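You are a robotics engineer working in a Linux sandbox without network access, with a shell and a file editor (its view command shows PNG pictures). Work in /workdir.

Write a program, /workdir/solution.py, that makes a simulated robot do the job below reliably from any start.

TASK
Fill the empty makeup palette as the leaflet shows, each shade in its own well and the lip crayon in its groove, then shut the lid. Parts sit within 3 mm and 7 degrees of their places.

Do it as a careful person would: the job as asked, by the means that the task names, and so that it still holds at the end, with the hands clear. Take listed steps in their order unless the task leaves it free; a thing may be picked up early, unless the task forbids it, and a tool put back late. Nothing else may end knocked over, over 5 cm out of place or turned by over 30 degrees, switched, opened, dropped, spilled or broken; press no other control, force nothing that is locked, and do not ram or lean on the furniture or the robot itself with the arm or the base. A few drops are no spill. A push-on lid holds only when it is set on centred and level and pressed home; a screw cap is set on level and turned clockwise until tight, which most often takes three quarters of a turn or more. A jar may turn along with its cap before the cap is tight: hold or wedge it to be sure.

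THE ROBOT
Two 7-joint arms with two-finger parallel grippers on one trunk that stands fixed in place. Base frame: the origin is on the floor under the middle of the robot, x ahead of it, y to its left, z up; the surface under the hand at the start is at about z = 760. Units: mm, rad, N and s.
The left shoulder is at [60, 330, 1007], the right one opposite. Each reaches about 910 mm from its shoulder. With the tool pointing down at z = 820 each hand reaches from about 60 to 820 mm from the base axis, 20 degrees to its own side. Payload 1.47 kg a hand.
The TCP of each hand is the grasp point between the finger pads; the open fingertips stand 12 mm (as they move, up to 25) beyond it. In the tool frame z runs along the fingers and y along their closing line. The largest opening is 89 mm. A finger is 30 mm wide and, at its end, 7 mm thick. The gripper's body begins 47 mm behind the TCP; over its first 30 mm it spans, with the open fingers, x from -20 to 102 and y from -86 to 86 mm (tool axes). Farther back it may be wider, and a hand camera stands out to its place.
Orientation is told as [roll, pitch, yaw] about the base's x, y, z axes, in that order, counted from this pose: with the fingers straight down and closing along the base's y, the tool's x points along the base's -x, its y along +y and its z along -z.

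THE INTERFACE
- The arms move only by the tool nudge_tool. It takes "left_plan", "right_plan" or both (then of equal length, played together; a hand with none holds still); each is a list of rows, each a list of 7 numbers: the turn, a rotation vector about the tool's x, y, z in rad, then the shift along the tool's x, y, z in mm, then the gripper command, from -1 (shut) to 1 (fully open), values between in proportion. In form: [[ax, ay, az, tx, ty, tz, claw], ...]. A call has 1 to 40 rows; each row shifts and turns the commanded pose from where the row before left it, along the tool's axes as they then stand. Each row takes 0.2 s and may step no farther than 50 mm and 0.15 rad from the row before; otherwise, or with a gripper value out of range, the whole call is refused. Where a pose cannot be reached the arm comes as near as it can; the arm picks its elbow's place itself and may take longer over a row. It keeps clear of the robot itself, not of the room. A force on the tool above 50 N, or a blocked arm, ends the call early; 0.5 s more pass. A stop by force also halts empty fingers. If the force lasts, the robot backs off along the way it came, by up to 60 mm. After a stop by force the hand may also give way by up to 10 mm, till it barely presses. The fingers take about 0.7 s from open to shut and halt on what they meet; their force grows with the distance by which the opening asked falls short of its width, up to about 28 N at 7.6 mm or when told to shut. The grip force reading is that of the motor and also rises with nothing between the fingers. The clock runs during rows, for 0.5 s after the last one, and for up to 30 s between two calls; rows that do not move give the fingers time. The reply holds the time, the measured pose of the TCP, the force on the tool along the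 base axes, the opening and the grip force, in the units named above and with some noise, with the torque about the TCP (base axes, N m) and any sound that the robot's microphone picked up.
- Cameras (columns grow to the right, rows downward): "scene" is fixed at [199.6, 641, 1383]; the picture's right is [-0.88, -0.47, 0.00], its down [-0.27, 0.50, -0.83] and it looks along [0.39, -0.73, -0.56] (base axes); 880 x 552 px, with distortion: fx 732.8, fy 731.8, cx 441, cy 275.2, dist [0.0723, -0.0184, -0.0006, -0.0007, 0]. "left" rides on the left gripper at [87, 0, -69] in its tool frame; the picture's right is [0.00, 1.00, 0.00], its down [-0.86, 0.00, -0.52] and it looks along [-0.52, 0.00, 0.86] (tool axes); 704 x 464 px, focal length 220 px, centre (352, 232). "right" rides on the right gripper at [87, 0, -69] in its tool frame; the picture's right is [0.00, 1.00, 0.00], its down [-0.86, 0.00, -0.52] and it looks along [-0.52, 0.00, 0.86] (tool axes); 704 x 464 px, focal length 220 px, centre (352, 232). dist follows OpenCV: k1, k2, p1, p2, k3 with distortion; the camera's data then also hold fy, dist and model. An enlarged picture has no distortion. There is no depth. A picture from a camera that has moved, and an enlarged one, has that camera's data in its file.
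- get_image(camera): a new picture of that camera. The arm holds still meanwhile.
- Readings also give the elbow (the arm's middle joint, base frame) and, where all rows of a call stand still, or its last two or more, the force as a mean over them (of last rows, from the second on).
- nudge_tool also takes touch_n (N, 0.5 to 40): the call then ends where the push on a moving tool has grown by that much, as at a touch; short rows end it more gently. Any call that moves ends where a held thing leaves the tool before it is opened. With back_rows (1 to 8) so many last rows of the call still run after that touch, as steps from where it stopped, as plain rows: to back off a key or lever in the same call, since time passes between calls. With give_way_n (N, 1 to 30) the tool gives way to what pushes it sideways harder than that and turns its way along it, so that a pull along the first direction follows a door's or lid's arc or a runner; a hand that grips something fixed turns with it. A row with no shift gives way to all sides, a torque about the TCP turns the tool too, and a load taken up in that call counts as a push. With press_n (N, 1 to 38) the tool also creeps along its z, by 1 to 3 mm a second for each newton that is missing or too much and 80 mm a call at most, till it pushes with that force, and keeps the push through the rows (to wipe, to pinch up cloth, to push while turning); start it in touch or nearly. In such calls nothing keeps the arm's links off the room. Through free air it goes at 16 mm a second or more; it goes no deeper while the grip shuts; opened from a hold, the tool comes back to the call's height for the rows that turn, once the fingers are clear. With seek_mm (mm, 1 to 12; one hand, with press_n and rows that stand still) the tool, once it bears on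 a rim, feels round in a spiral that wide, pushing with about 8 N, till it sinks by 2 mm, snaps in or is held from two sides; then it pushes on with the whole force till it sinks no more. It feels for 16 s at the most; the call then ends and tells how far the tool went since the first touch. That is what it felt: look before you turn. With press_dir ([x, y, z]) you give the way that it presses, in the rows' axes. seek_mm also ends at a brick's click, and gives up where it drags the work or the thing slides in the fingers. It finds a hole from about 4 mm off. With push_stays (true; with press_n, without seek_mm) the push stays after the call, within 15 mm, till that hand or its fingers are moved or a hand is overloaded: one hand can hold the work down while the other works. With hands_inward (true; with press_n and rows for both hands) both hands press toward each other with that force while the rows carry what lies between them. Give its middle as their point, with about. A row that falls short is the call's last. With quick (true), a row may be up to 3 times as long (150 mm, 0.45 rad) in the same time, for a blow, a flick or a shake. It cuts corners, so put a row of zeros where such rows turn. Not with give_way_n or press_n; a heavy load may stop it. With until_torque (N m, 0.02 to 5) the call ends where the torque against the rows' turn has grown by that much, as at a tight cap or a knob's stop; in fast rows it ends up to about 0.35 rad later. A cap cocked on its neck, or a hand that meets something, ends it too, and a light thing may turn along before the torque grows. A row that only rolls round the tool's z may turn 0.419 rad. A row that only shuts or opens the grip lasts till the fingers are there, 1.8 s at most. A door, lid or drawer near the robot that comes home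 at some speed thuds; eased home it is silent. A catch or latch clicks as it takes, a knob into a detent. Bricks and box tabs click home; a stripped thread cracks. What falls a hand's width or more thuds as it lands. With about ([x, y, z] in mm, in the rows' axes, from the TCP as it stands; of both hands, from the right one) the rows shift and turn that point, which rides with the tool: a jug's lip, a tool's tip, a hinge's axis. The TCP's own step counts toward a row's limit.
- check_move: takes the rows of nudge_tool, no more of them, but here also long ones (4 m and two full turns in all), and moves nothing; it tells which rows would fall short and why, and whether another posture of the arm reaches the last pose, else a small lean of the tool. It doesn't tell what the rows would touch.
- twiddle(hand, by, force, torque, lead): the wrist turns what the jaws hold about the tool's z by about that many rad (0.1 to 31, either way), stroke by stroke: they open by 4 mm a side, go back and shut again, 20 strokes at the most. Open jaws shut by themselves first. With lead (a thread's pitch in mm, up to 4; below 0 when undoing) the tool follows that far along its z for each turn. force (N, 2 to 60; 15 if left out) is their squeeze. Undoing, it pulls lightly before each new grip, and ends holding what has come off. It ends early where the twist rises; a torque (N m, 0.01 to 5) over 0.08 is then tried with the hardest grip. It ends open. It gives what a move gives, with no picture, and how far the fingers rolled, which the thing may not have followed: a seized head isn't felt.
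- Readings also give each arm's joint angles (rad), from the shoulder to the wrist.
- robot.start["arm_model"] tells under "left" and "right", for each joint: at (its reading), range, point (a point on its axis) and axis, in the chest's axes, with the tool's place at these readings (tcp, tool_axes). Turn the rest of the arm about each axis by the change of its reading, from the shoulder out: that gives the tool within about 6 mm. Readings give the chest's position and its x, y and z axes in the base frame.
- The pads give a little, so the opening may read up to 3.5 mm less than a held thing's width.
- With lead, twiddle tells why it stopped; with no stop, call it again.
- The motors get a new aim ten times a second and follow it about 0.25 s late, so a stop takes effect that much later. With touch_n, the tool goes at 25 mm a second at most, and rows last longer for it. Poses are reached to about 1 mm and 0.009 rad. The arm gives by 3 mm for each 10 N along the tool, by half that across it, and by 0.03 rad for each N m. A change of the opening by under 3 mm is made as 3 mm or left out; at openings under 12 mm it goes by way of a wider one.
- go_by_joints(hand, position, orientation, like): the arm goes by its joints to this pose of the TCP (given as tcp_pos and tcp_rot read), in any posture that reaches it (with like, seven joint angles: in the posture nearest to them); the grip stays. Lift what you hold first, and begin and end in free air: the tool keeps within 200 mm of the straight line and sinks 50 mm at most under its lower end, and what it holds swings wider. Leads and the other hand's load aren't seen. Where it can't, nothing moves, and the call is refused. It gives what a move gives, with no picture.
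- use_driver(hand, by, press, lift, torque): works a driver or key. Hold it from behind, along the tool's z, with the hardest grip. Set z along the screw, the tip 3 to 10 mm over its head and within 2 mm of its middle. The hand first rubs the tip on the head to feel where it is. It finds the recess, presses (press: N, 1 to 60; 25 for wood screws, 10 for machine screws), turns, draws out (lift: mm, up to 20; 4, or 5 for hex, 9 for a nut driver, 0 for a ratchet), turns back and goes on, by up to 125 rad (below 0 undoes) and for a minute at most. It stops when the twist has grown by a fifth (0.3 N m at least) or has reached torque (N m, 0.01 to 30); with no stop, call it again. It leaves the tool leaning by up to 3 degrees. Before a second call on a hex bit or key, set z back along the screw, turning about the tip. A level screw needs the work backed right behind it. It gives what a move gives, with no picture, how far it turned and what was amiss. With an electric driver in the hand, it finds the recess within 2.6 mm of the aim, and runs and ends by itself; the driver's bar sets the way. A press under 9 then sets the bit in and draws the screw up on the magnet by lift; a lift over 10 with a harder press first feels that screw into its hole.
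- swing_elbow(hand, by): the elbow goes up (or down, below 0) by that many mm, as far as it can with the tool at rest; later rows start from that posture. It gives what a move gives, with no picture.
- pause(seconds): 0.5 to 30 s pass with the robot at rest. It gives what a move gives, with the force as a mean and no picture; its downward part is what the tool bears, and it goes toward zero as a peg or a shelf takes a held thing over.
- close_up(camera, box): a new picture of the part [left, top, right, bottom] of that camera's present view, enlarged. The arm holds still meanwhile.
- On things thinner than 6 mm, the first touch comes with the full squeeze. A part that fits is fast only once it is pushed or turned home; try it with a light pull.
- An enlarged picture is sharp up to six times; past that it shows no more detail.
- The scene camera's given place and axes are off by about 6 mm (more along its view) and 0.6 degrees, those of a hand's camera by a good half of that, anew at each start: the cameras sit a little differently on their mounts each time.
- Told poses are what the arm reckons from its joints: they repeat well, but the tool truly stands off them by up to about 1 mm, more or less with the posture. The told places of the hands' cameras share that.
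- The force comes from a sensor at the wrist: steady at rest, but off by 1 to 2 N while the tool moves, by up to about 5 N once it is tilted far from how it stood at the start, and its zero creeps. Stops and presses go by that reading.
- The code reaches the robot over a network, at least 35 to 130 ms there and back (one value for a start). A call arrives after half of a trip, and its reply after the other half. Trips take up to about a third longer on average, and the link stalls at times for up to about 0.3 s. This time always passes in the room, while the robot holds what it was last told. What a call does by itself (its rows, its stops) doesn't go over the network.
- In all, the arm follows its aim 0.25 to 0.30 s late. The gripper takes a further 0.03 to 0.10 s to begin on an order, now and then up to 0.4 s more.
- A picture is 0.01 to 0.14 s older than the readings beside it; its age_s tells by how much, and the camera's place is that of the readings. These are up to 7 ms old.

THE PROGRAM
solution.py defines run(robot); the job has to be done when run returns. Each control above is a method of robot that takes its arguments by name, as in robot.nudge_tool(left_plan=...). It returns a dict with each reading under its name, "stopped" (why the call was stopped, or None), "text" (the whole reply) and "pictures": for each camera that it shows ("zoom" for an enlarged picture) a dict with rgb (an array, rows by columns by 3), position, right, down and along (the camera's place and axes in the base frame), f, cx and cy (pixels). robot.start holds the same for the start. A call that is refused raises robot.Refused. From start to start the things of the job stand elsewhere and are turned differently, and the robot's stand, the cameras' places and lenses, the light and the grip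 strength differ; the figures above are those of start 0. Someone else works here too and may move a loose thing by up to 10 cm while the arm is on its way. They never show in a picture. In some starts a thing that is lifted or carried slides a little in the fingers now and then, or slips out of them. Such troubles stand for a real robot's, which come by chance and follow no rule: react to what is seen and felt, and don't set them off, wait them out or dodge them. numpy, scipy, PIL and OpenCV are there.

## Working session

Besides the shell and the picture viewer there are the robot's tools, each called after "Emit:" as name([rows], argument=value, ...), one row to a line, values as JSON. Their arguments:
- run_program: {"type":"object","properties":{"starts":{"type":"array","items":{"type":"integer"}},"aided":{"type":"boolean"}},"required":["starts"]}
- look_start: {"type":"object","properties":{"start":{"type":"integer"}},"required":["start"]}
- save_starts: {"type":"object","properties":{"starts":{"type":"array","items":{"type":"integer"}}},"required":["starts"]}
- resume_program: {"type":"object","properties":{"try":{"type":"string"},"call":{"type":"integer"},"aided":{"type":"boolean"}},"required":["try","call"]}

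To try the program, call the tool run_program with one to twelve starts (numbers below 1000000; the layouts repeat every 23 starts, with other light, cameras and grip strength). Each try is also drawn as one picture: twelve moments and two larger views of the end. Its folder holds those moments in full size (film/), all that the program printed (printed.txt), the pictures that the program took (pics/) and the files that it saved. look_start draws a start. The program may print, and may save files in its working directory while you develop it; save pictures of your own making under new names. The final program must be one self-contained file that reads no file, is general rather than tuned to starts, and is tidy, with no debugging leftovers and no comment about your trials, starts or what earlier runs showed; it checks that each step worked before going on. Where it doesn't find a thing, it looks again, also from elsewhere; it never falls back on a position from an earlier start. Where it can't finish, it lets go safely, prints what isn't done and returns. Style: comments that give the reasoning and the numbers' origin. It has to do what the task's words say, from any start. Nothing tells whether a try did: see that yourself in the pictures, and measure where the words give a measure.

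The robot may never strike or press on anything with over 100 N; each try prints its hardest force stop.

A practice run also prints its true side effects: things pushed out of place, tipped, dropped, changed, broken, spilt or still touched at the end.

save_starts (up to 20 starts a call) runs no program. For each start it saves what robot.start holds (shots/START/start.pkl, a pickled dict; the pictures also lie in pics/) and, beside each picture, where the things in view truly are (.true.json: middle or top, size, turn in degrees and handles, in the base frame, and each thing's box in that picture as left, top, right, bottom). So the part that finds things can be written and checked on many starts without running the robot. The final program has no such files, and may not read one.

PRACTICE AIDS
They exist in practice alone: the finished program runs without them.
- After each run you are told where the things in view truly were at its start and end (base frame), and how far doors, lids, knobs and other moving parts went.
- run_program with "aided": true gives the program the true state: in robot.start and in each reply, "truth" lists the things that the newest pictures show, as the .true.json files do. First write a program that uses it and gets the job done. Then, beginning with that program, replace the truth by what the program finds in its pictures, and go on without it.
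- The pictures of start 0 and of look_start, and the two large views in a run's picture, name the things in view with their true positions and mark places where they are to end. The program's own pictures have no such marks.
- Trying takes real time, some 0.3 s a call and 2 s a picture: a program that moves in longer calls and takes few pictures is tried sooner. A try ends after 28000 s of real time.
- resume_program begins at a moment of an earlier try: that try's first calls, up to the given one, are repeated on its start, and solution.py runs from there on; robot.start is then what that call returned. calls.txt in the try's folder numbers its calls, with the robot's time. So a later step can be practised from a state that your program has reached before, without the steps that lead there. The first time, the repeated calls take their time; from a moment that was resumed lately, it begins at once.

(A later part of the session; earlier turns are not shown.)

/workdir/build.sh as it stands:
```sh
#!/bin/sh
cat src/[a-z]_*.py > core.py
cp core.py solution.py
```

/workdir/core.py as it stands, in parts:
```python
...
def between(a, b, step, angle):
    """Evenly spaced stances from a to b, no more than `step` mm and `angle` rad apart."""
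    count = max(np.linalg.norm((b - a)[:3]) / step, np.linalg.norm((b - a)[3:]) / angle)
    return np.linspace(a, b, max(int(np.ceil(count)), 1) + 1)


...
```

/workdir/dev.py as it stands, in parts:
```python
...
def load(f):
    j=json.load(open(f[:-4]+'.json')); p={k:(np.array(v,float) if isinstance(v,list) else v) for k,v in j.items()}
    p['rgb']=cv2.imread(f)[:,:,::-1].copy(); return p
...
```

```bash
cd /workdir; cat src/e_plan.py src/f_arm.py
```

```text
# ---------------------------------------------------------------------------------------------
# What the arms can reach, and what the hands would touch
# ---------------------------------------------------------------------------------------------

SIDE = {"left": 1, "right": -1}
SHOULDER = {hand: np.array([60.0, 330.0 * side, 1007.0]) for hand, side in SIDE.items()}
DOWN = np.diag([-1.0, 1.0, -1.0])   # the tool's axes at roll = pitch = yaw = 0
WIDEST = 89.0
# From the arm's model: the wrist lies 247 mm up the tool's axis and 76 mm off it, and at most 649 mm
# from the shoulder. The last joint's stops leave out 5 degrees of yaw on each side of the arm's bearing.
WRIST_UP, WRIST_OFF = 247.0, 76.0
STRETCH = (230.0, 640.0)
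YAW_GAP = 0.17


def poses_of(stances):
    """Tool poses from stances. A stance is x, y, z, yaw, and the lean as a level rotation vector."""
    stances = np.atleast_2d(stances)
    leans = Rotation.from_rotvec(np.c_[stances[:, 4:], np.zeros(len(stances))])
    poses = np.tile(np.eye(4), (len(stances), 1, 1))
    poses[:, :3, :3] = (leans * Rotation.from_rotvec(np.outer(stances[:, 3], EZ))).as_matrix() @ DOWN
    poses[:, :3, 3] = stances[:, :3]
    return poses


def middle_yaw(hand, places):
    """The yaw that puts the last joint in the middle of its range."""
    out = places[..., :2] - SHOULDER[hand][:2]
    return np.arctan2(out[..., 1], out[..., 0]) + SIDE[hand] * np.pi


def stance_of(hand, pose, last_joint=0.0):
    """The stance of a pose, with the yaw counted so that the last joint is nearest to that angle."""
    up = -pose[:3, 2]
    lean = unit(np.cross(EZ, up)) * np.arccos(np.clip(up[2], -1, 1))
    yaw = yaw_of(turn(-lean) @ pose[:3, :3] @ DOWN)
    middle = middle_yaw(hand, pose[:3, 3]) + SIDE[hand] * last_joint
    return np.r_[pose[:3, 3], middle + wrap(yaw - middle), lean[:2]]


def between(a, b, step, angle):
    """Evenly spaced stances from a to b, no more than `step` mm and `angle` rad apart."""
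    count = max(np.linalg.norm((b - a)[:3]) / step, np.linalg.norm((b - a)[3:]) / angle)
    return np.linspace(a, b, max(int(np.ceil(count)), 1) + 1)


def strain(hand, stances):
    """For each stance: 0 where the arm is at ease, up to about 4 near its limits, infinite beyond them."""
    stances = np.atleast_2d(stances)
    axes = poses_of(stances)[:, :3, 2]
    out = stances[:, :3] - WRIST_UP * axes - SHOULDER[hand]
    along = (out * axes).sum(1)
    stretch = np.hypot(along, np.linalg.norm(out - along[:, None] * axes, axis=1) - WRIST_OFF)
    yaw_left = np.pi - YAW_GAP - np.abs(stances[:, 3] - middle_yaw(hand, stances))
    cost = np.maximum(stretch - STRETCH[1] + 25, 0) / 12 + np.maximum(0.15 - yaw_left, 0) * 10
    return np.where((stretch > STRETCH[0]) & (stretch < STRETCH[1]) & (yaw_left > 0), cost, np.inf)


def fingertip(width):
    """How far the fingertips stand beyond the TCP. They swing on 55 mm links: 12 mm open, 25 mm near shut."""
    return np.sqrt(55 ** 2 - (width / 2 - 9.0) ** 2) - 30.0


def box_points(low, high, spacing):
    """Points all over the surface of a box."""
    axes = [np.linspace(a, b, int(np.ceil((b - a) / spacing)) + 1) for a, b in zip(low, high)]
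    points = np.stack(np.meshgrid(*axes), -1).reshape(-1, 3)
    return points[(np.isclose(points, low) | np.isclose(points, high)).any(1)]


@functools.lru_cache(None)
def hand_points(width):
    """The hand's surface in the tool frame, from the task's figures and from pictures of the other hand."""
    inner, tip = width / 2, fingertip(width)
    links = np.linspace((0, inner + 18, -15), (0, 56 + width / 3, -45), 5)
    links = np.vstack([links, np.linspace(links[-1], (0, 53, -85), 4)])
    finger = np.vstack([box_points((-15.5, inner, tip - 10), (15.5, inner + 7, tip), 5.5),
                        box_points((-16, inner, -25), (16, inner + 13, tip - 10), 11),
                        links + 10 * EX, links - 10 * EX])
    return np.vstack([finger, finger * (1, -1, 1),
                      box_points((-28, -53, -85), (28, 53, -47), 19),       # body
                      box_points((-38, -53, -200), (38, 53, -85), 20),
                      box_points((74, -15, -100), (111, 15, -66), 19),      # camera and its strut
                      box_points((38, -8, -125), (74, 8, -85), 20),
                      box_points((-57, -25, -120), (-33, 25, -82), 19)])    # the housing opposite


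def part_points(kind):
    points = box_points(np.negative(HALF[kind]), HALF[kind], 7)
    if kind == "round":
        points[:, :2] *= np.minimum(1, HALF[kind][0] / np.maximum(np.hypot(*points.T[:2]), 1))[:, None]
    return points


class Solid:
    """A box or an upright cylinder, grown by a margin."""

    def __init__(self, pose, low, high, margin=0.0, cylinder=False):
        self.pose = pose @ frame(np.add(low, high) / 2)
        self.half, self.margin, self.cylinder = np.subtract(high, low) / 2, margin, cylinder

    @classmethod
    def of_part(cls, kind, pose, margin):
        return cls(pose, np.negative(HALF[kind]), HALF[kind], margin, kind == "round")

    def distances(self, points):
        local = np.abs((points - self.pose[:3, 3]) @ self.pose[:3, :3])
        if self.cylinder:
            local[:, 0], local[:, 1] = np.hypot(local[:, 0], local[:, 1]), 0
        out = local - self.half
        return np.linalg.norm(np.maximum(out, 0), axis=1) + np.minimum(out.max(1), 0) - self.margin


def in_sight(points, eye, solids):
    """Which points no solid hides. Only the first 90 mm toward the eye are looked at."""
    rays = points[:, None] + unit(eye - points)[:, None] * np.arange(2, 90, 3.0)[:, None]
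    seen = np.ones(len(points), bool)
    for solid in solids:
        seen &= solid.distances(rays.reshape(-1, 3)).reshape(rays.shape[:2]).min(1) > 0
    return seen


AMPLE = 8.0     # room beyond this isn't measured


def room_round(stances, points, solids):
    """For each stance, the least distance between any solid and points that ride with the tool."""
    poses = poses_of(stances)
    cloud = (points @ poses[:, :3, :3].transpose(0, 2, 1) + poses[:, None, :3, 3]).reshape(-1, 3)
    least = np.full(len(cloud), AMPLE)
    for solid in solids:
        extent = np.abs(solid.pose[:3, :3]) @ solid.half + solid.margin + AMPLE
        near = np.flatnonzero(cloud[:, 2] < solid.pose[2, 3] + extent[2])
        near = near[(np.abs(cloud[near] - solid.pose[:3, 3]) < extent).all(1)]
        least[near] = np.minimum(least[near], solid.distances(cloud[near]))
    return least.reshape(len(poses), -1).min(1)


def find_route(hand, start, goal, points, solids):
    """The stances to pass through on a clear way to the goal, or None.

    Places over and round both ends are joined into a graph, and only the legs of its shortest way are
    checked. Low ways are preferred, so that a part that slips doesn't fall far.
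    """
    # A hand that starts too close to something may leave, but not come closer.
    leeway = min(room_round(start, points, solids)[0], 0) - 0.1

    def clear(a, b):
        stances = between(a, b, 6, 0.05)
        room = room_round(stances, points, solids)
        if a is start:
            return np.isfinite(strain(hand, stances[len(stances) // 2:])).all() and room.min() >= leeway
        return np.isfinite(strain(hand, stances)).all() and room.min() >= 0

    if clear(start, goal):
        return [goal]
    vias = [end + np.r_[-back * poses_of(end)[0, :3, 2], 0, 0, 0] for end in (start, goal) for back in (40, 90, 150)]
    for share, z in itertools.product((0, 0.5, 1), (0, 880, 965)):
        base = start + share * (goal - start)
        base[2] = max(base[2], z)
        for x, y in ((0, 0), (-60, 0), (-130, 0), (60, 0), (0, -90), (0, 90), (-70, -90), (-70, 90)):
            vias += [np.r_[base[:3] + (x, y, 0), start[3:] + turned * (goal - start)[3:]] for turned in (0, 1)]
    vias = np.unique(np.array(vias), axis=0)
    vias = vias[np.isfinite(strain(hand, vias)) & (room_round(vias, points, solids) > 3)]
    nodes = [start, goal, *vias]
    table = np.array(nodes)
    lengths = np.linalg.norm((table[:, None] - table) * (1, 1, 3, 40, 40, 40), axis=-1) + 40
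    checked = set()
    for _ in range(600):
        _, before = dijkstra(lengths, indices=0, return_predecessors=True)
        if before[1] < 0:
            break
        way = [1]
        while way[0] != 0:
            way.insert(0, before[way[0]])
        for i, j in zip(way, way[1:]):
            if (i, j) not in checked and not clear(nodes[i], nodes[j]):
                lengths[i, j] = lengths[j, i] = np.inf
                break
            checked.add((i, j))
        else:
            return [nodes[i] for i in way[1:]]
    return None


# ---------------------------------------------------------------------------------------------
# Ways to take and to set down a part
# ---------------------------------------------------------------------------------------------

# How far the fingertips reach below a part's top. A seated part stands 8 mm above the deck; the crayon
# has to be held past its middle, so it is let go a little above its seat.
BITE = {"square": 6.5, "round": 6.5, "crayon": 9.5}
SPARE_OPENING = 12.0    # on the way down to a part
RELEASE_OPENING = 5.0   # on letting go: pans in the palette stand only 12 mm apart
TAKE_HOVER = 34.0       # these two carry a part's underside 8 mm or more over the others
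SET_HOVER = 22.0


def breadth(kind):
    return 2 * HALF[kind][0]


def twins(kind, pose):
    """The poses in which a part looks and fits the same."""
    if kind == "crayon":
        across = unit(np.cross(pose[:3, 1], EZ))
        pose = frame(pose[:3, 3], np.column_stack([across, pose[:3, 1], np.cross(across, pose[:3, 1])]))
        return [pose @ level(0, 0, 0, yaw) @ frame(axes=turn(roll * EY))
                for yaw in (0, np.pi) for roll in (0, -0.08, 0.08, -0.16, 0.16, -0.35, 0.35)]
    count = 4 if kind == "square" else 24
    return [pose @ level(0, 0, 0, 2 * np.pi * i / count) for i in range(count)]


def grip_on(kind, lean):
    """The tool's pose in a part's frame, closing along the part's x and leaning about it.

    Leaning outward lengthens the reach. It dips one corner of the fingertips, which then sets the
    depth and is brought toward the part's middle.
    """
    axes = turn(lean * EX) @ turn(np.pi / 2 * EZ) @ DOWN
    tips = np.array([0, np.clip(35 * lean, -9, 9), HALF[kind][2] - BITE[kind] + 15.5 * abs(np.sin(lean))])
    return frame(tips - fingertip(breadth(kind)) * axes[:, 2], axes)


def above_take(tool):
    return shifted(tool, TAKE_HOVER * tool[:3, 2] / tool[2, 2])


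def above_set(tool):
    return shifted(tool, SET_HOVER * EZ)


def approach_cost(hand, tool, hover, width, solids):
    """How awkward it is to come down from `hover` to `tool`; infinite where it can't be done."""
    low, high = stance_of(hand, tool), stance_of(hand, hover)
    cost = strain(hand, [low, high]).max()
    if np.isinf(cost) or abs(low[3] - high[3]) > 1:
        return np.inf
    room = room_round(np.linspace(low, high, 4), hand_points(width), solids).min()
    return cost + np.square(low[4:] / 0.25).sum() + max(4 - room, 0) / 2 if room > 0 else np.inf


def lifted_clear(tool, kind, surface):
    """The tool's pose, raised as far as it takes to keep the fingertips off a level surface."""
    lowest = apply(tool, hand_points(breadth(kind)))[:, 2].min()
    return shifted(tool, max(surface + 0.6 - lowest, 0) * EZ)


def ways_to_take(hand, kind, pose, grip, solids):
    """(cost, the tool's yaw, twin) of each way to take a part at `pose` with this grip."""
    ways = []
    for twin in twins(kind, pose):
        tool = twin @ grip
        cost = approach_cost(hand, tool, above_take(tool), breadth(kind) + SPARE_OPENING, solids)
        ways.append((cost, stance_of(hand, tool)[3], twin))
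    return [way for way in ways if np.isfinite(way[0])]


def ways_to_set(hand, kind, pose, grip, solids):
    """The same for setting a part down, on the board or in a well."""
    surface = DECK if pose[2, 3] > DECK else BOARD
    ways = []
    for twin in twins(kind, pose):
        tool = lifted_clear(twin @ grip, kind, surface)
        drop = tool[2, 3] - (twin @ grip)[2, 3]
        if drop < WELL_DEPTH - 1.5:
            cost = approach_cost(hand, tool, above_set(tool), breadth(kind) + RELEASE_OPENING, solids)
            ways.append((cost + drop / 2, stance_of(hand, tool)[3], twin))
    return [way for way in ways if np.isfinite(way[0])]


Move = collections.namedtuple("Move", "cost hand grip source target")
NO_MOVE = Move(np.inf, None, None, None, None)


def best_move(kind, source, target, solids, steepest=0.36, hands=tuple(SIDE)):
    """The easiest way for one hand to bring a part from one pose to another."""
    best = NO_MOVE
    for lean, hand in itertools.product((0, -0.12, 0.12, -0.24, 0.24, -0.36, 0.36, -0.5, 0.5), hands):
        if abs(lean) > steepest or (lean / 0.25) ** 2 > best.cost:
            break
        grip = grip_on(kind, lean)
        sets = ways_to_set(hand, kind, target, grip, solids)
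        for take, put in itertools.product(ways_to_take(hand, kind, source, grip, solids) if sets else (), sets):
            cost = take[0] + put[0] + 0.25 * abs(take[1] - put[1])
            if cost < best.cost:
                best = Move(cost, hand, grip, take[2], put[2])
    return best


# ---------------------------------------------------------------------------------------------
# An arm
# ---------------------------------------------------------------------------------------------

class Trouble(Exception):
    """A step didn't work out. The job looks again and tries anew."""


class Arm:
    def __init__(self, robot, hand):
        self.robot, self.hand, self.reply = robot, hand, robot.start
        self.aim = self.stance      # the commanded pose, from which a call's rows go on
        self.opening = WIDEST       # as asked
        self.mount = np.eye(4)
        self.first_view = View(robot.start["pictures"][hand], self.mount)
        self.camera = inverse(self.pose) @ self.first_view.told

    def reading(self, name):
        return self.reply[f"{self.hand}_{name}"]

    @property
    def pose(self):
        return frame(self.reading("tcp_pos"), Rotation.from_euler("xyz", self.reading("tcp_rot")).as_matrix() @ DOWN)

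    @property
    def stance(self):
        return stance_of(self.hand, self.pose, self.reading("joint angles")[6])

    @property
    def width(self):
        return self.reading("gripper_width")

    def play(self, stances, **options):
        """Go through these stances, one a row. Gives why the robot stopped early, or None."""
        for first in range(0, len(stances), 40):
            poses = poses_of([self.aim, *stances[first:first + 40]])
            steps = [inverse(a) @ b for a, b in zip(poses, poses[1:])]
            rows = [np.r_[turn_vector(step[:3, :3]), step[:3, 3], 2 * self.opening / WIDEST - 1].tolist() for step in steps]
            self.reply = self.robot.nudge_tool(**{self.hand + "_plan": rows}, **options)
            self.aim = np.array(stances[first:first + 40][-1])
            if self.reply["stopped"] or "press_n" in options:
                self.aim = self.stance
                return self.reply["stopped"]
        return None

    def move(self, goal, step=40, **options):
        """Go straight to a stance, in rows of at most `step` mm."""
        return self.play(between(self.aim, goal, step, 0.0035 * step)[1:], **options)

    def creep(self, pose, step, **options):
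        """A short move that allows for the millimetre by which the arm lags behind its aim."""
        goal = stance_of(self.hand, pose, self.reading("joint angles")[6])
        return self.move(goal + np.clip(self.aim - self.stance, -2, 2), step, **options)

    def travel(self, route, step):
        """Follow a route, halting at each corner so that it isn't cut."""
        for goal in route:
            stopped = self.move(goal, step)
            if stopped:
                raise Trouble(f"the {self.hand} arm was stopped: {stopped}")
            off = self.stance - goal
            if np.linalg.norm(off[:3]) > 5 or np.linalg.norm(off[3:]) > 0.05:
                say("short", goal, off, self.reading("joint angles"), self.reply["text"][-300:])
                self.aim = self.stance
                raise Trouble(f"the {self.hand} arm fell short")

    def open_to(self, opening):
        if opening != self.opening:
            self.opening = opening
            self.play([self.aim] * 2)

    def look(self, point, zoom):
        """An enlarged picture round a point."""
        size = np.array(self.first_view.rgb.shape[1::-1])
        local = apply(inverse(self.pose @ self.camera @ self.mount), point)
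        middle = local[:2] / max(local[2], 1) * self.first_view.f + self.first_view.centre
        half = size / zoom / 2
        middle = np.clip(middle, half, size - half)
        box = np.r_[middle - half, middle + half].round().astype(int).tolist()
        return View(self.robot.close_up(camera=self.hand, box=box)["pictures"]["zoom"], self.mount)

    def fingers(self):
        """The fingers as solids, for what they hide."""
        inner, tip = self.width / 2, fingertip(self.width)
        return [Solid(self.pose, (-16, low, -45), (16, low + 14, tip), 1.5) for low in (inner, -inner - 14)]
```

```bash
cd /workdir; cat src/g_job.py
```

```text
# ---------------------------------------------------------------------------------------------
# What is known of the table, and getting to know it
# ---------------------------------------------------------------------------------------------

HIGH = 965.0    # from here the fingertips pass 30 mm over the upright lid
STOCK = {"square": 8, "round": 2, "crayon": 1}


class Scene:
    def __init__(self, robot):
        self.arms = {hand: Arm(robot, hand) for hand in SIDE}
        self.case = self.leaflet = None
        self.lid = LID_OPEN
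        self.shades = None      # the colour that belongs in each pan's well
        self.loose = []         # the parts that lie about
        self.seated = {}        # the part in each filled well

    def lid_pose(self, angle):
        return self.case @ frame((HINGE_X, 0, 0), turn(angle * EY))

    def solids(self, without=None, margin=1.0, lid=None):
        """All that is in the way. The margins cover what isn't known of each thing and of the hand."""
        solids = [Solid(np.eye(4), (0, -900, TABLE - 50), (1200, 900, TABLE))]
        if self.case is not None:
            solids.append(Solid(self.case, (-64, -116, -14), (70, 116, 0), margin - 1))
            pose = self.lid_pose(self.lid if lid is None else lid)
            solids += [Solid(pose, (-LID_LENGTH, -116, 0), (0, 116, LID_THICKNESS), 4),
                       Solid(pose, (-LID_LENGTH - TAB_LENGTH, -TAB_HALF, 0), (-LID_LENGTH, TAB_HALF, LID_THICKNESS), 4)]
        if self.leaflet is not None:
            solids.append(Solid(self.leaflet, *LEAFLET_BOX, 8))
        solids += [Solid.of_part(WELLS[well][0], seat_of(self.case, well), margin) for well in self.seated]
        return solids + [Solid.of_part(part.kind, part.pose, margin) for part in self.loose if part is not without]

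    def park(self, arm):
        """Put a hand high and out at its own side."""
        place = np.array([300, 440 * SIDE[arm.hand], 1020.0])
        if np.linalg.norm(arm.aim[:3] - place) > 10:
            middle = middle_yaw(arm.hand, place)
            self.follow(arm, np.r_[place, middle + np.clip(arm.aim[3] - middle, -2.6, 2.6), 0, 0])

    def follow(self, arm, goal, part=None, held=None):
        """Go to a stance by a clear way; `held` is the pose of `part` in the tool's frame."""
        points = hand_points(arm.opening if part is None else breadth(part.kind))
        if part is not None:
            points = np.vstack([points, apply(held, part_points(part.kind))])
        route = find_route(arm.hand, arm.aim, goal, points, self.solids(without=part, margin=4))
        if route is None:
            raise Trouble(f"there is no clear way for the {arm.hand} hand")
        arm.travel(route, 45 if part is None else 30)

    def go(self, arm, pose, part=None, held=None):
        """The same for a pose, with the other hand out of the way."""
        for other in self.arms.values():
            if other is not arm:
                self.park(other)
        self.follow(arm, stance_of(arm.hand, pose), part, held)

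    def overlook(self, point, zoom, offset=(20, 0), z=HIGH, yaw=0.0, pitch=0.0, hands=tuple(SIDE)):
        """A picture of a point from about `offset` beside it. The camera rides 87 mm behind the tool."""
        options = []
        for hand, back, turned, lean in itertools.product(hands, (-50, 0, 50, 100), (0, 0.3, 0.6, 0.9), (0, 0.2, 0.4)):
            place = np.array([point[0] + offset[0] - back, point[1] + offset[1], z])
            sideways = np.cross(unit((place - SHOULDER[hand]) * (1, 1, 0)), EZ)
            axes = turn(lean * sideways) @ turn((yaw + turned) * SIDE[hand] * EZ) @ turn(pitch * EY) @ DOWN
            stance = stance_of(hand, frame(place, axes))
            # The hand stays with its camera toward the robot, so that it needn't spin between pictures.
            spin = abs(stance[3] - (yaw + turned) * SIDE[hand]) > 1
            far = max(-place[1] * SIDE[hand], 0) / 100
            options.append((strain(hand, stance)[0] + abs(back) / 40 + turned + 4 * lean + far + 10 * spin, hand, stance))
        for cost, hand, stance in sorted(options, key=lambda option: option[0]):
            arm = self.arms[hand]
            if np.isfinite(cost) and room_round(stance, hand_points(arm.opening), self.solids())[0] >= AMPLE:
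                self.go(arm, poses_of(stance)[0])
                return arm.look(point, zoom)
        raise Trouble("there is no place to look from")

    def find_case(self):
        """Find the palette anywhere on the table."""
        def views():
            if self.case is None:
                yield from (arm.first_view for arm in self.arms.values())
            for x, y in ((620, 0), (680, -120), (680, 120), (520, -120), (520, 120)):
                yield self.overlook((x, y, DECK), 1.3, offset=(-60, 0), z=1000)

        for view in views():
            rough = search_case(view, self.seated)
            pose = fit_case(view, rough, self.seated, (20, 20, 5, 0.01, 0.01, 0.3))
            if pose is not None:
                self.case = level(*pose[:2, 3], DECK, yaw_of(pose))
                return
        raise Trouble("the palette isn't in sight")

    def calibrate_cameras(self):
        """Look at the palette from three places with each hand, one of them with the hand turned."""
        sightings = {hand: [] for hand in SIDE}
        for hand, side in SIDE.items():
            for offset, z, yaw in (((-20, 130), 1000, 0), ((-20, -30), 1000, 0), ((0, 10), HIGH, 1.5),
                                   ((-40, 60), HIGH, 0.8), ((20, 60), HIGH, 1.2)):
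                if len(sightings[hand]) < 3:
                    view = self.overlook(self.case[:3, 3], 2.0, (offset[0], offset[1] * side), z, yaw, hands=[hand])
                    pose = fit_case(view, self.case, (), (20, 20, 10, 0.03, 0.03, 0.1))
                    if pose is not None:
                        sightings[hand].append((view.told, inverse(view.pose) @ pose))
            if len(sightings[hand]) < 3:
                raise Trouble("the palette isn't where it was")
        self.case, mounts = calibrate(sightings, self.case)
        for hand, mount in mounts.items():
            self.arms[hand].mount = mount

    def read_leaflet(self):
        """Read the leaflet behind the palette. From high up the lid's glass doesn't mirror the table."""
        behind = self.case[:3, 3] + (170, 0, 70)
        for hand, offset, z in (("right", (-190, -20), 1040), ("right", (-150, -70), 1060), ("left", (-190, 10), 1040),
                                ("right", (-230, -120), 1000), ("left", (-150, 90), 1080)):
            view = self.overlook(behind, 1.8, offset, z, pitch=-0.35, hands=[hand])
            rough = search_drawing(view, self.case)
            reading = read_drawing(self.arms[hand].look(rough[:3, 3], 5), rough)
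            if reading is not None:
                self.leaflet, self.shades = reading[0], list(reading[1])
                return
        raise Trouble("the leaflet can't be read")

    def missing(self, kind):
        return STOCK[kind] - sum(part.kind == kind for part in (*self.loose, *self.seated.values()))

    def note(self, found):
        """Add a sighting to what is known."""
        if any(np.linalg.norm(found.pose[:3, 3] - seat_of(self.case, well)[:3, 3]) < 8 for well in self.seated):
            return
        if not TABLE + 2 < found.pose[2, 3] < DECK + 30 or tilt_of(found.pose) > 0.8:
            return
        kin = [part for part in self.loose if part.kind == found.kind]
        same = [part for part in kin if gap(part.pose, found.pose) < 14]
        if not same and kin and self.missing(found.kind) <= 0:
            same = kin if found.kind == "crayon" else sorted(
                kin, key=lambda part: np.linalg.norm(shade(part.colour) - shade(found.colour)))
        if same:
            self.loose.remove(same[0])
        self.loose.append(found)

    def scan(self, near=None):
        """Look for the parts that are missing, patch by patch; with `near`, nearest first and no longer than needed.

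        A pan's silver line shows from about 3 pixels a mm on, which makes a patch 110 by 170 mm.
        Each round covers more ground, from other places.
        """
        rounds = (((-168, -56, 56), (-252, -84, 84, 252), (20, 0)),
                  ((-220, -110, 0, 110), (-336, -168, 0, 168, 336), (-30, 40)),
                  ((-168, -56, 56, 168), (-420, -252, -84, 84, 252, 420), (70, -40)))
        for xs, ys, offset in rounds:
            patches = [self.case[:2, 3] + (x, y) for i, y in enumerate(ys) for x in xs[::(-1) ** i]]
            if near is not None:
                patches.sort(key=lambda patch: np.linalg.norm((patch - near[:2]) / (110, 170)))
            for patch in patches:
                view = self.overlook((*patch, BOARD + 10), 3.3, offset)
                found = search_pans(view, patch, (66, 95))
                if self.missing("crayon"):
                    rough = rough_crayon(view, patch, (66, 95))
                    if rough is not None:
                        found.append(fit_crayon(self.overlook(rough[:3, 3], 3.3, offset), rough))
                for part in filter(None, found):
                    say("  saw", part.kind, part.pose[:3, 3], np.degrees(tilt_of(part.pose)), part.quality, part.colour)
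                    self.note(part)
                if near is not None and not any(map(self.missing, STOCK)):
                    return
            if not any(map(self.missing, STOCK)):
                return
            near = self.case[:3, 3] if near is None else near

    def part_for(self, well):
        """The loose part that belongs in this well: all pans are matched to all empty wells at once."""
        if WELLS[well][0] == "crayon":
            return next((part for part in self.loose if part.kind == "crayon"), None)
        pans = [part for part in self.loose if part.kind == WELLS[well][0]]
        wells = [w for w, (kind, _, _) in enumerate(WELLS) if kind == WELLS[well][0] and w not in self.seated]
        gaps = np.array([[np.square(shade(pan.colour) - shade(self.shades[w])).sum() for w in wells] for pan in pans])
        rows, columns = linear_sum_assignment(gaps.reshape(len(pans), len(wells)))
        return {wells[column]: pans[row] for row, column in zip(rows, columns)}.get(well)


# ---------------------------------------------------------------------------------------------
# The job
# ---------------------------------------------------------------------------------------------

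IN_FINGERS = (1.0, 10, 5, 0.3, 0.02, 0.02)      # a held part can only slide and turn between the pads
NEAR_ITS_PLACE = (3, 3, 1.0, 0.004, 0.004, 0.02)    # the palette, as seen by an arm that is true to 1 mm
EASY = 6.0      # a move that costs more is compared with going by way of a spot on the board


class Job(Scene):
    def take(self, part, move):
        """Pick a part up. Gives False if it lies otherwise than planned for, and must be planned for anew."""
        arm, kind = self.arms[move.hand], part.kind
        arm.opening = breadth(kind) + SPARE_OPENING
        self.go(arm, above_take(move.source @ move.grip))
        seen = fit_part(arm.look(part.pose[:3, 3], 1.8 if kind == "crayon" else 3.5), kind, move.source)
        if seen is None or seen.quality < 2.2:
            self.loose.remove(part)
            say("  not there")
            self.scan(near=part.pose[:3, 3])
            return False
        change = inverse(move.source) @ seen.pose
        say("  take", move.hand, seen.pose[:3, 3], "change", change[:3, 3], np.degrees(turn_vector(change[:3, :3])), seen.quality)
        part.pose = seen.pose
        tool = seen.pose @ move.grip
        if (np.linalg.norm(change[:3, 3]) > 8
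                or np.isinf(approach_cost(arm.hand, tool, above_take(tool), arm.opening, self.solids(without=part)))):
            return False

        hover = above_take(tool)
        arm.creep(shifted(tool, 0.35 * (hover - tool)[:3, 3]), 10)
        stopped = arm.creep(tool, 3, touch_n=5)
        short = arm.pose[2, 3] - tool[2, 3]
        say("  down", (arm.pose - tool)[:3, 3], stopped)
        if short > 3:
            arm.creep(hover, 15)
            raise Trouble("the fingers met something on the way down")
        arm.open_to(0)
        say("  grip", arm.width, arm.reading("force"))
        if abs(arm.width - breadth(kind) + 1) > 3:     # the pads give by up to 3.5 mm
            arm.open_to(breadth(kind) + SPARE_OPENING)
            arm.creep(hover, 15)
            raise Trouble("the grip missed")
        if arm.creep(hover, 12):
            raise Trouble("the part was lost on lifting")
        return True

    def measure_over_well(self, arm, part, well, held):
        """The held part's pose in the tool's frame, and the palette's pose, from one picture."""
        pose = arm.pose @ held
        view = arm.look((pose[:3, 3] + seat_of(self.case, well)[:3, 3]) / 2, 1.9 if part.kind == "crayon" else 2.4)
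        seen = fit_part(view, part.kind, pose, IN_FINGERS)
        if seen is None:
            raise Trouble("the part doesn't show in the fingers")
        hiding = arm.fingers() + [Solid.of_part(part.kind, seen.pose, 1.5)]
        hiding += [Solid.of_part(WELLS[w][0], seat_of(self.case, w), 1.5) for w in self.seated]
        case = fit_case(view, self.case, self.seated, NEAR_ITS_PLACE, (4, 2, 1.2, 0.8, 0.6), hiding)
        if case is None:
            raise Trouble("the palette doesn't show")
        d = inverse(pose) @ seen.pose
        e = inverse(self.case) @ case
        say("  held", d[:3, 3], np.degrees(turn_vector(d[:3, :3])), seen.quality, "case", e[:3, 3], np.degrees(turn_vector(e[:3, :3])))
        return inverse(arm.pose) @ seen.pose, level(*case[:3, 3], yaw_of(case))

    def insert(self, part, well, move):
        """Lower the held part into its well."""
        arm, kind = self.arms[move.hand], part.kind
        held, place = inverse(move.grip), inverse(self.case) @ move.target
        # The crayon would hide its groove from the camera, so it waits a little to the front of it.
        aside = -16 * self.case[:3, 0] if kind == "crayon" else np.zeros(3)
        for _ in range(4):
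            self.go(arm, shifted(above_set(self.case @ place @ inverse(held)), aside), part, held)
            held, case = self.measure_over_well(arm, part, well, held)
            self.case = level(*case[:2, 3], DECK, yaw_of(case))
            seat = case @ place
            tool = seat @ inverse(held)
            lowest = lifted_clear(tool, kind, case[2, 3])
            for height, step in ((WELL_DEPTH + 10, 8), (WELL_DEPTH + 4, 3), (WELL_DEPTH + 1.5, 1.5)):
                if arm.creep(shifted(tool, height * EZ), step):
                    raise Trouble("the part was lost over its well")
                say("   over", (arm.pose @ held - seat)[:3, 3], np.degrees(turn_vector((inverse(seat) @ arm.pose @ held)[:3, :3])))
            stopped = arm.creep(lowest, 1.2, touch_n=3)
            proud = (arm.pose @ held)[2, 3] - seat[2, 3]
            say("   in", (arm.pose @ held - seat)[:3, 3], "drop", (lowest - tool)[2, 3], arm.reading("force"), stopped)
            if proud < (lowest - tool)[2, 3] + 2:
                return
            arm.creep(above_set(tool), 8)
        raise Trouble("the part doesn't go into its well")

    def let_go(self, arm, part):
        arm.open_to(breadth(part.kind) + RELEASE_OPENING)
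        arm.creep(shifted(arm.pose, 30 * EZ), 10)

    def check_seat(self, arm, part, well, place):
        """Look at a part that was let go in its well, and count it as seated if it lies flat on the floor."""
        seat = self.case @ place
        seen = fit_part(arm.look(seat[:3, 3], 1.9 if part.kind == "crayon" else 3), part.kind, seat)
        if seen is None:
            raise Trouble("the part doesn't show in its well")
        part.pose, off = seen.pose, inverse(seat) @ seen.pose
        say("  seat", off[:3, 3], np.degrees(turn_vector(off[:3, :3])), seen.quality)
        self.seated[well] = part
        self.loose.remove(part)

    def set_aside(self, part, move):
        """Set the held part down on the board."""
        arm = self.arms[move.hand]
        tool = move.target @ move.grip
        self.go(arm, shifted(tool, TAKE_HOVER * EZ), part, inverse(move.grip))
        arm.creep(shifted(tool, 8 * EZ), 10)
        arm.creep(shifted(tool, -1 * EZ), 1.5, touch_n=3)
        say("  aside", (arm.pose - tool)[:3, 3], arm.reading("force"))
        part.pose = move.target
        self.let_go(arm, part)

    def by_way_of_a_spot(self, part, well, lid_then=None):
        """(whole cost, first move) of setting a part on the board, from where a hand can bring it to its well."""
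        seat = seat_of(self.case, well)
        view = self.overlook(self.case[:3, 3] - (80, 0, 14), 1.15, offset=(-20, 0), z=1000)
        points, room = bare_board(view, self.case)
        now, then = self.solids(without=part), self.solids(without=part, lid=lid_then)
        spots = []
        for row, column in np.argwhere(room[::5, ::5] > (13 if part.kind == "crayon" else 24)) * 5:
            for yaw in (0, np.pi / 4, np.pi / 2, -np.pi / 4) if part.kind == "crayon" else (0,):
                pose = level(*points[row, column, :2], BOARD + 7, yaw)
                line = apply(pose, np.outer(np.linspace(-1, 1, 7) * (HALF[part.kind][1] - HALF[part.kind][0]), EY))
                cells = np.clip(((line - points[0, 0])[:, :2] / 2).round().astype(int), 0, np.subtract(room.shape, 1))
                if room[tuple(cells.T)].min() > 13:
                    way = gap(pose, part.pose) + gap(pose, seat)
                    spots.append((way / 100 + (pose[0, 3] - self.case[0, 3] + abs(pose[1, 3]) / 2) / 50
                                  - min(room[row, column], 35) / 5, pose))
        best, tried = (np.inf, NO_MOVE), []
        for _, pose in sorted(spots, key=lambda spot: spot[0]):
            if best[0] < 3 or len(tried) >= (10 if np.isfinite(best[0]) else 40):
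                break
            if any(gap(pose, other) < 25 and abs(yaw_of(pose) - yaw_of(other)) < 0.1 for other in tried):
                continue
            tried.append(pose)
            second = best_move(part.kind, pose, seat, then)
            if second.cost < best[0]:
                first = best_move(part.kind, part.pose, pose, now, steepest=0.5)
                if first.cost + second.cost < best[0]:
                    best = (first.cost + second.cost, first)
        return best

    def fill(self, well):
        """One try at filling a well."""
        part = self.part_for(well)
        if part is None:
            raise Trouble("its part isn't found")
        move = best_move(part.kind, part.pose, seat_of(self.case, well), self.solids(without=part))
        say("well", well, part.pose[:3, 3], part.colour, "direct", move.cost, move.hand)
        if move.cost > EASY:
            cost, first = self.by_way_of_a_spot(part, well)
            say("  by spot", cost, first.hand, None if first.target is None else first.target[:3, 3])
            if cost + 2 < move.cost:
                if self.take(part, first):
                    self.set_aside(part, first)
                return
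        if move is NO_MOVE:
            raise Trouble("its part can't be reached")
        if self.take(part, move):
            place = inverse(self.case) @ move.target
            self.insert(part, well, move)
            self.let_go(self.arms[move.hand], part)
            self.check_seat(self.arms[move.hand], part, well, place)

    def run(self):
        self.find_case()
        self.calibrate_cameras()
        say("case", self.case[:3, 3], np.degrees(yaw_of(self.case)), [a.mount[:3, 3] for a in self.arms.values()])
        self.read_leaflet()
        self.scan()
        for well in range(len(WELLS)):
            for _ in range(5):
                if well not in self.seated:
                    self.fill(well)
        for arm in self.arms.values():
            self.park(arm)


def say(*items):
    print(*(np.round(item, 2) if isinstance(item, (float, np.ndarray, np.floating)) else item for item in items))


def run(robot):
    np.set_printoptions(suppress=True, precision=2, linewidth=200)
    Job(robot).run()
```

```bash
cd /workdir; python - <<'E'
import re
p='src/f_arm.py'
s=open(p).read()
s=s.replace("between(self.aim, goal, step, 0.0035 * step)[1:]","between(self.aim, goal, step, np.clip(0.004 * step, 0.02, 0.135))[1:]")
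open(p,'w').write(s)
E
./build.sh; cat show.py truth.py dev.py
```

```text
import sys,glob
from mont import *
d=sorted(glob.glob('runs/'+sys.argv[1]+'*'))[-1]
fs=[f for f in sorted(glob.glob(d+'/pics/*.png')) if '/000_' not in f]
if len(sys.argv)>2: fs=[f for f in fs if str(int(f.split('/')[-1].split('_')[0])) in sys.argv[2].split(',')]
ims=[]
for f in fs:
    i=cv2.imread(f)
    if 'scene' not in f: i=i[::-1,::-1].copy()
    cv2.putText(i,f.split('/')[-1],(5,20),0,0.6,(0,255,255),2); ims.append(i)
cv2.imwrite('v/a.png',mont(ims,int(sys.argv[3]) if len(sys.argv)>3 else 2,float(sys.argv[4]) if len(sys.argv)>4 else 1))
import json
def truth(s):
    th={}
    for c in ['scene','left','right']:
        for t in json.load(open(f'/workdir/shots/{s%23}/pics/000_{c}.true.json'))['things']:
            th[(t['name'],tuple(t['centre']))]=t
    return list(th.values())
import json,glob,cv2,numpy as np
from mont import mont
def load(f):
    j=json.load(open(f[:-4]+'.json')); p={k:(np.array(v,float) if isinstance(v,list) else v) for k,v in j.items()}
    p['rgb']=cv2.imread(f)[:,:,::-1].copy(); return p
def proj(p,X):
    d=np.asarray(X,float)-p['position']
    z=d@p['along']; return np.stack([p['cx']+p['f']*(d@p['right'])/z,p['cy']+p['f']*(d@p['down'])/z],-1)
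def ortho(p,x0,x1,y0,y1,z,res):
    xs=np.arange(x1,x0,-res); ys=np.arange(y1,y0,-res)
    X=np.stack([*np.meshgrid(xs,ys,indexing='ij'),np.full((len(xs),len(ys)),z)],-1)
    uv=(proj(p,X)-0.5).astype(np.float32)
    return cv2.remap(p['rgb'],uv[...,0],uv[...,1],cv2.INTER_LINEAR)
def save(im,f='v/a.png'): cv2.imwrite(f,im[:,:,::-1] if im.ndim==3 else im)
import pickle
def data(s):
    return pickle.load(open(sorted(glob.glob(f'runs/*_start{s}/data.pkl'))[-1],'rb'))
def label(im,t):
    im=np.ascontiguousarray(im); cv2.putText(im,str(t),(4,22),0,0.8,(255,255,0),2); return im
def overlay(view,matches,pose,k=2):
    im=cv2.resize(view.rgb.astype(np.uint8),None,fx=k,fy=k,interpolation=cv2.INTER_CUBIC)
    from core import apply
    p=view.project(apply(pose,matches.points))
    for a,b,f in zip(p,matches.pixels,matches.found):
        if not np.isfinite(a).all() or abs(a).max()>5000: continue
        cv2.circle(im,tuple(np.round((a+.5)*k-.5).astype(int).tolist()),1,(0,255,0) if f else (255,0,255),-1)
        if f: cv2.circle(im,tuple(np.round((b+.5)*k-.5).astype(int).tolist()),1,(255,255,0),-1)
    return im[::-1,::-1].copy()
```

Emit:
run_program(starts=[0])

```text
start 0: the program crashed; ended at 157 s after 99 calls; force stops 0; side effects: pal cream is still touched; picture: runs/012_start0/film.png
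truly, at the start (base frame, mm): refill case middle [637.0, -20.0, 773.0], turned -90.0 degrees; eyeshadow refill middle [731.0, -293.0, 773.0], turned -73.0 degrees; eyeshadow refill middle [468.0, 165.0, 773.0], turned 78.0 degrees; eyeshadow refill middle [528.0, -147.0, 773.0], turned 82.0 degrees; eyeshadow refill middle [474.0, 98.0, 773.0], turned 76.0 degrees; eyeshadow refill middle [538.0, 15.0, 773.0], turned -64.0 degrees; eyeshadow refill middle [570.0, 242.0, 773.0], turned 41.0 degrees; eyeshadow refill middle [668.0, 156.0, 773.0], turned -16.0 degrees; eyeshadow refill middle [721.0, -218.0, 773.0], turned -157.0 degrees; blush refill middle [664.0, 268.0, 769.0], turned -123.0 degrees; blush refill middle [458.0, -115.0, 771.0], turned -6.0 degrees; lip crayon middle [534.0, -250.0, 773.0], turned -24.0 degrees; project board middle [602.0, -20.0, 765.0], turned -90.0 degrees; refill case lid middle [746.0, -20.0, 833.0], turned to 120.0 degrees (shut 0.0, open 120.0)
truly, at the end (base frame, mm): refill case middle [637.0, -20.0, 773.0], turned -90.0 degrees; eyeshadow refill middle [668.0, 37.0, 803.0], turned 0.0 degrees; eyeshadow refill middle [468.0, 165.0, 773.0], turned 78.0 degrees; eyeshadow refill middle [528.0, -147.0, 773.0], turned 82.0 degrees; eyeshadow refill middle [474.0, 98.0, 773.0], turned 76.0 degrees; eyeshadow refill middle [538.0, 15.0, 773.0], turned -64.0 degrees; eyeshadow refill middle [570.0, 242.0, 773.0], turned 41.0 degrees; eyeshadow refill middle [668.0, 156.0, 773.0], turned -16.0 degrees; eyeshadow refill middle [721.0, -218.0, 773.0], turned -157.0 degrees; blush refill middle [664.0, 268.0, 769.0], turned -123.0 degrees; blush refill middle [458.0, -115.0, 771.0], turned -6.0 degrees; lip crayon middle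 [534.0, -250.0, 773.0], turned -24.0 degrees; refill case lid middle [746.0, -20.0, 833.0], turned to 120.0 degrees (shut 0.0, open 120.0); project board middle [602.0, -20.0, 765.0], turned -90.0 degrees; palette leaflet middle [850.0, 55.0, 893.0], turned -90.0 degrees; brush washing bowl middle [818.0, 357.0, 788.0], turned -12.0 degrees
truly, parts that move: refill case lid turns from 0 (shut) to 120 (open) degrees: 120 at the start, 120 to 120 on the way, 120 at the end; mirror light knob turns from 0 (shut) to 120 (open) degrees: 0 at the start, 0 to 0 on the way, 0 at the end; mirror head turns from 0 (shut) to 180 (open) degrees: 0 at the start, 0 to 0 on the way, 0 at the end
 63.59]
  saw square [468.69 164.68 773.05] 0.59 2.96 [255.   238.14 138.44]
  saw square [571.77 242.18 771.92] 0.72 2.96 [ 60.98  81.12 143.82]
  saw round [665.17 267.09 769.1 ] 8.95 2.96 [200.73 100.9  111.  ]
  saw round [ 458.44 -115.75  770.72] 14.34 2.96 [243.23 234.55 189.55]
  saw square [ 731.51 -293.34  772.23] 20.51 3.0 [168.   147.05 125.7 ]
  saw square [570.89 240.86 772.04] 0.57 3.0 [ 64.01  84.99 148.06]
  saw round [ 459.57 -116.02  770.12] 14.09 2.81 [254.51 254.38 201.59]
  saw square [469.33 164.07 771.87] 0.37 3.0 [250.   230.98 133.4 ]
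  saw square [475.97  96.39 771.1 ] 0.84 2.83 [248.44  91.49 100.06]
well 0 [ 731.51 -293.34  772.23] [168.   147.05 125.7 ] direct 2.65 right
  take right [ 731.21 -291.36  772.69] change [ 0.27  2.01 -0.27] [-0.89 -0.49 -0.04] 3.0
  down [-0.4  -0.12 -0.16] None
  grip 30.1 [0.3, -0.4, -0.1]
short [674.8   67.11 831.15  -3.14  -0.    -0.24] [ -5.5  -29.81  -1.25   0.    -0.     0.  ] [3.065, -1.463, -1.567, 1.175, -1.682, 1.508, 1.098] , approached as far as the arm can: row 6 (row 6: joint 1 at its end (1 is at the shoulder); short by 4.0 mm and 0.0 rad)
right joints allow a turn about the tool's z of: [1.92, -4.014]
chest position: [-0.0, -0.1, 1007.0]
chest axes: [[1.0, -0.0001, 0.0], [0.0001, 1.0, -0.0001], [0.0, 0.0001, 1.0]]
Traceback (most recent call last):
  File "solution.py", line 1392, in run
    Job(robot).run()
    ~~~~~~~~~~~~~~^^
  File "solution.py", line 1381, in run
    self.fill(well)
    ~~~~~~~~~^^^^^^
  File "solution.py", line 1368, in fill
    self.insert(part, well, move)
    ~~~~~~~~~~~^^^^^^^^^^^^^^^^^^
  File "solution.py", line 1276, in insert
    self.go(arm, shifted(above_set(self.case @ place @ inverse(held)), aside), part, held)
    ~~~~~~~^^^^^^^^^^^^^^^^^^^^^^^^^^^^^^^^^^^^^^^^^^^^^^^^^^^^^^^^^^^^^^^^^^^^^^^^^^^^^^^
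  File "solution.py", line 1080, in go
    self.follow(arm, stance_of(arm.hand, pose), part, held)
    ~~~~~~~~~~~^^^^^^^^^^^^^^^^^^^^^^^^^^^^^^^^^^^^^^^^^^^^
  File "solution.py", line 1073, in follow
    arm.travel(route, 45 if part is None else 30)
    ~~~~~~~~~~^^^^^^^^^^^^^^^^^^^^^^^^^^^^^^^^^^^
  File "solution.py", line 1002, in travel
    raise Trouble(f"the {self.hand} arm fell short")
<run_path>.Trouble: the right arm fell short
```

```bash
cd /workdir; cat runs/012_start0/printed.txt | head -40; cat runs/012_start0/calls.txt | cut -c1-160 | tail -50; python - <<'E'
import pickle
s=pickle.load(open('shots/0/start.pkl','rb'))
import pprint
pprint.pprint(s['arm_model'],width=200,compact=True)
E
```

```text
case [637.25 -20.89 780.  ] -0.01 [array([-0.06, -2.06, -0.32]), array([-0.08,  1.94, -3.31])]
  saw crayon [ 535.58 -251.22  769.92] 1.09 2.39 None
  saw square [ 721.6  -218.51  773.05] 0.66 2.94 [55.02 86.98 39.34]
  saw square [ 731.51 -293.16  772.85] 20.47 3.0 [178.15 156.13 134.11]
  saw square [ 528.75 -147.89  770.37] 1.84 2.94 [151.8   90.41  60.5 ]
  saw square [ 529.52 -148.45  771.05] 4.11 2.97 [158.14  93.97  63.2 ]
  saw square [538.12  13.78 772.32] 0.41 3.0 [118.    67.61 129.92]
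  saw round [664.34 267.24 769.52] 9.07 3.0 [183.67  92.   101.81]
  saw square [668.36 154.86 772.05] 1.05 3.0 [ 44.44 101.99  90.93]
  saw square [570.63 241.07 771.36] 1.94 3.0 [ 60.67  81.28 143.1 ]
  saw square [468.3  164.04 772.64] 0.64 3.0 [245.83 222.   122.  ]
  saw square [669.91 155.   771.37] 1.9 2.92 [ 46.52 108.15  98.87]
  saw square [538.81  14.21 772.4 ] 0.65 2.94 [123.45  70.68 136.59]
  saw square [ 721.58 -218.63  772.02] 0.4 2.96 [64.24 98.9  46.9 ]
  saw square [ 529.11 -147.93  771.51] 1.32 3.0 [159.01  94.22  63.59]
  saw square [468.69 164.68 773.05] 0.59 2.96 [255.   238.14 138.44]
  saw square [571.77 242.18 771.92] 0.72 2.96 [ 60.98  81.12 143.82]
  saw round [665.17 267.09 769.1 ] 8.95 2.96 [200.73 100.9  111.  ]
  saw round [ 458.44 -115.75  770.72] 14.34 2.96 [243.23 234.55 189.55]
  saw square [ 731.51 -293.34  772.23] 20.51 3.0 [168.   147.05 125.7 ]
  saw square [570.89 240.86 772.04] 0.57 3.0 [ 64.01  84.99 148.06]
  saw round [ 459.57 -116.02  770.12] 14.09 2.81 [254.51 254.38 201.59]
  saw square [469.33 164.07 771.87] 0.37 3.0 [250.   230.98 133.4 ]
  saw square [475.97  96.39 771.1 ] 0.84 2.83 [248.44  91.49 100.06]
well 0 [ 731.51 -293.34  772.23] [168.   147.05 125.7 ] direct 2.65 right
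  take right [ 731.21 -291.36  772.69] change [ 0.27  2.01 -0.27] [-0.89 -0.49 -0.04] 3.0
  down [-0.4  -0.12 -0.16] None
  grip 30.1 [0.3, -0.4, -0.1]
short [674.8   67.11 831.15  -3.14  -0.    -0.24] [ -5.5  -29.81  -1.25   0.    -0.     0.  ] [3.065, -1.463, -1.567, 1.175, -1.682, 1.508, 1.098] , approached as far as the arm can: row 6 (row 6: joint 1 at its end (1 is at the shoulder); short by 4.0 mm and 0.0 rad)
right joints allow a turn about the tool's z of: [1.92, -4.014]
chest position: [-0.0, -0.1, 1007.0]
chest axes: [[1.0, -0.0001, 0.0], [0.0001, 1.0, -0.0001], [0.0, 0.0001, 1.0]]
Traceback (most recent call last):
  File "solution.py", line 1392, in run
    Job(robot).run()
    ~~~~~~~~~~~~~~^^
50 70.8 s nudge_tool
51 74.3 s nudge_tool
52 74.4 s close_up
53 77.0 s nudge_tool
54 77.1 s close_up
55 79.6 s nudge_tool
56 79.8 s close_up
57 83.4 s nudge_tool
58 86.5 s nudge_tool
59 86.6 s close_up
60 88.6 s nudge_tool
61 88.7 s close_up
62 91.1 s nudge_tool
63 94.1 s nudge_tool
64 94.2 s close_up
65 96.0 s nudge_tool
66 96.1 s close_up
67 98.7 s nudge_tool
68 101.7 s nudge_tool
69 101.9 s close_up
70 104.2 s nudge_tool
71 107.2 s nudge_tool
72 107.3 s close_up
73 110.0 s nudge_tool
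74 110.1 s close_up
75 113.9 s nudge_tool
76 115.7 s nudge_tool
77 115.9 s close_up
78 118.5 s nudge_tool
79 118.6 s close_up
80 122.2 s nudge_tool
81 124.0 s nudge_tool
82 124.1 s close_up
83 125.9 s nudge_tool
84 126.0 s close_up
85 128.8 s nudge_tool
86 131.1 s nudge_tool
87 131.2 s close_up
88 133.9 s nudge_tool
89 137.1 s nudge_tool
90 137.2 s close_up
91 139.8 s nudge_tool
92 145.7 s nudge_tool
93 145.8 s close_up
94 147.2 s nudge_tool
95 148.7 s nudge_tool
96 150.0 s nudge_tool
97 151.3 s nudge_tool
98 154.4 s nudge_tool
99 156.6 s nudge_tool
{'left': {'at': [1.06133, -0.60999, -0.40753, 2.12337, -0.22811, 1.5879, -2.42601],
          'axis': [[0.0, 0.0, -1.0], [0.873, 0.4877, 0.0], [0.2794, -0.5002, -0.8196], [0.6431, 0.7313, -0.2271], [-0.7535, 0.6572, -0.0175], [0.6573, 0.7536, -0.001], [0.0004, 0.001, 1.0]],
          'point': [[60.0, 330.0, 0.0], [60.0, 330.0, 0.0], [-21.9, 476.6, 240.1], [15.6, 452.2, 267.8], [284.2, 241.3, 349.2], [284.2, 241.3, 349.2], [341.4, 191.2, 252.2]],
          'range': [[-3.05433, 3.05433], [-2.02458, 2.05949], [-3.05433, 3.05433], [-0.05236, 3.15905], [-3.05433, 3.05433], [-1.65806, 3.10669], [-3.05433, 3.05433]],
          'slides': [False, False, False, False, False, False, False],
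          'tcp': [341.4, 191.1, 102.5],
          'tool_axes': [[-1.0, 0.0016, 0.0004], [0.0016, 1.0, -0.001], [-0.0004, -0.001, -1.0]]},
 'right': {'at': [1.47969, -0.43878, -0.88017, 2.05635, -0.34121, 1.38632, -2.42671],
           'axis': [[0.0, 0.0, 1.0], [-0.9959, 0.091, 0.0], [-0.0387, -0.423, 0.9053], [-0.5709, 0.7529, 0.3275], [0.7434, 0.6433, -0.1832], [-0.6546, 0.756, -0.0015], [0.0012, -0.001, -1.0]],
           'point': [[60.0, -330.0, 0.0], [60.0, -330.0, 0.0], [48.7, -454.0, 265.2], [91.7, -427.5, 279.5], [373.3, -217.9, 288.5], [373.3, -217.9, 288.5], [430.9, -168.3, 191.6]],
           'range': [[-3.05433, 3.05433], [-2.02458, 2.05949], [-3.05433, 3.05433], [-0.05236, 3.15905], [-3.05433, 3.05433], [-1.65806, 3.10669], [-3.05433, 3.05433]],
           'slides': [False, False, False, False, False, False, False],
           'tcp': [431.1, -168.4, 41.8],
           'tool_axes': [[-1.0, 0.0012, -0.0012], [0.0012, 1.0, -0.001], [0.0012, -0.001, -1.0]]}}
```

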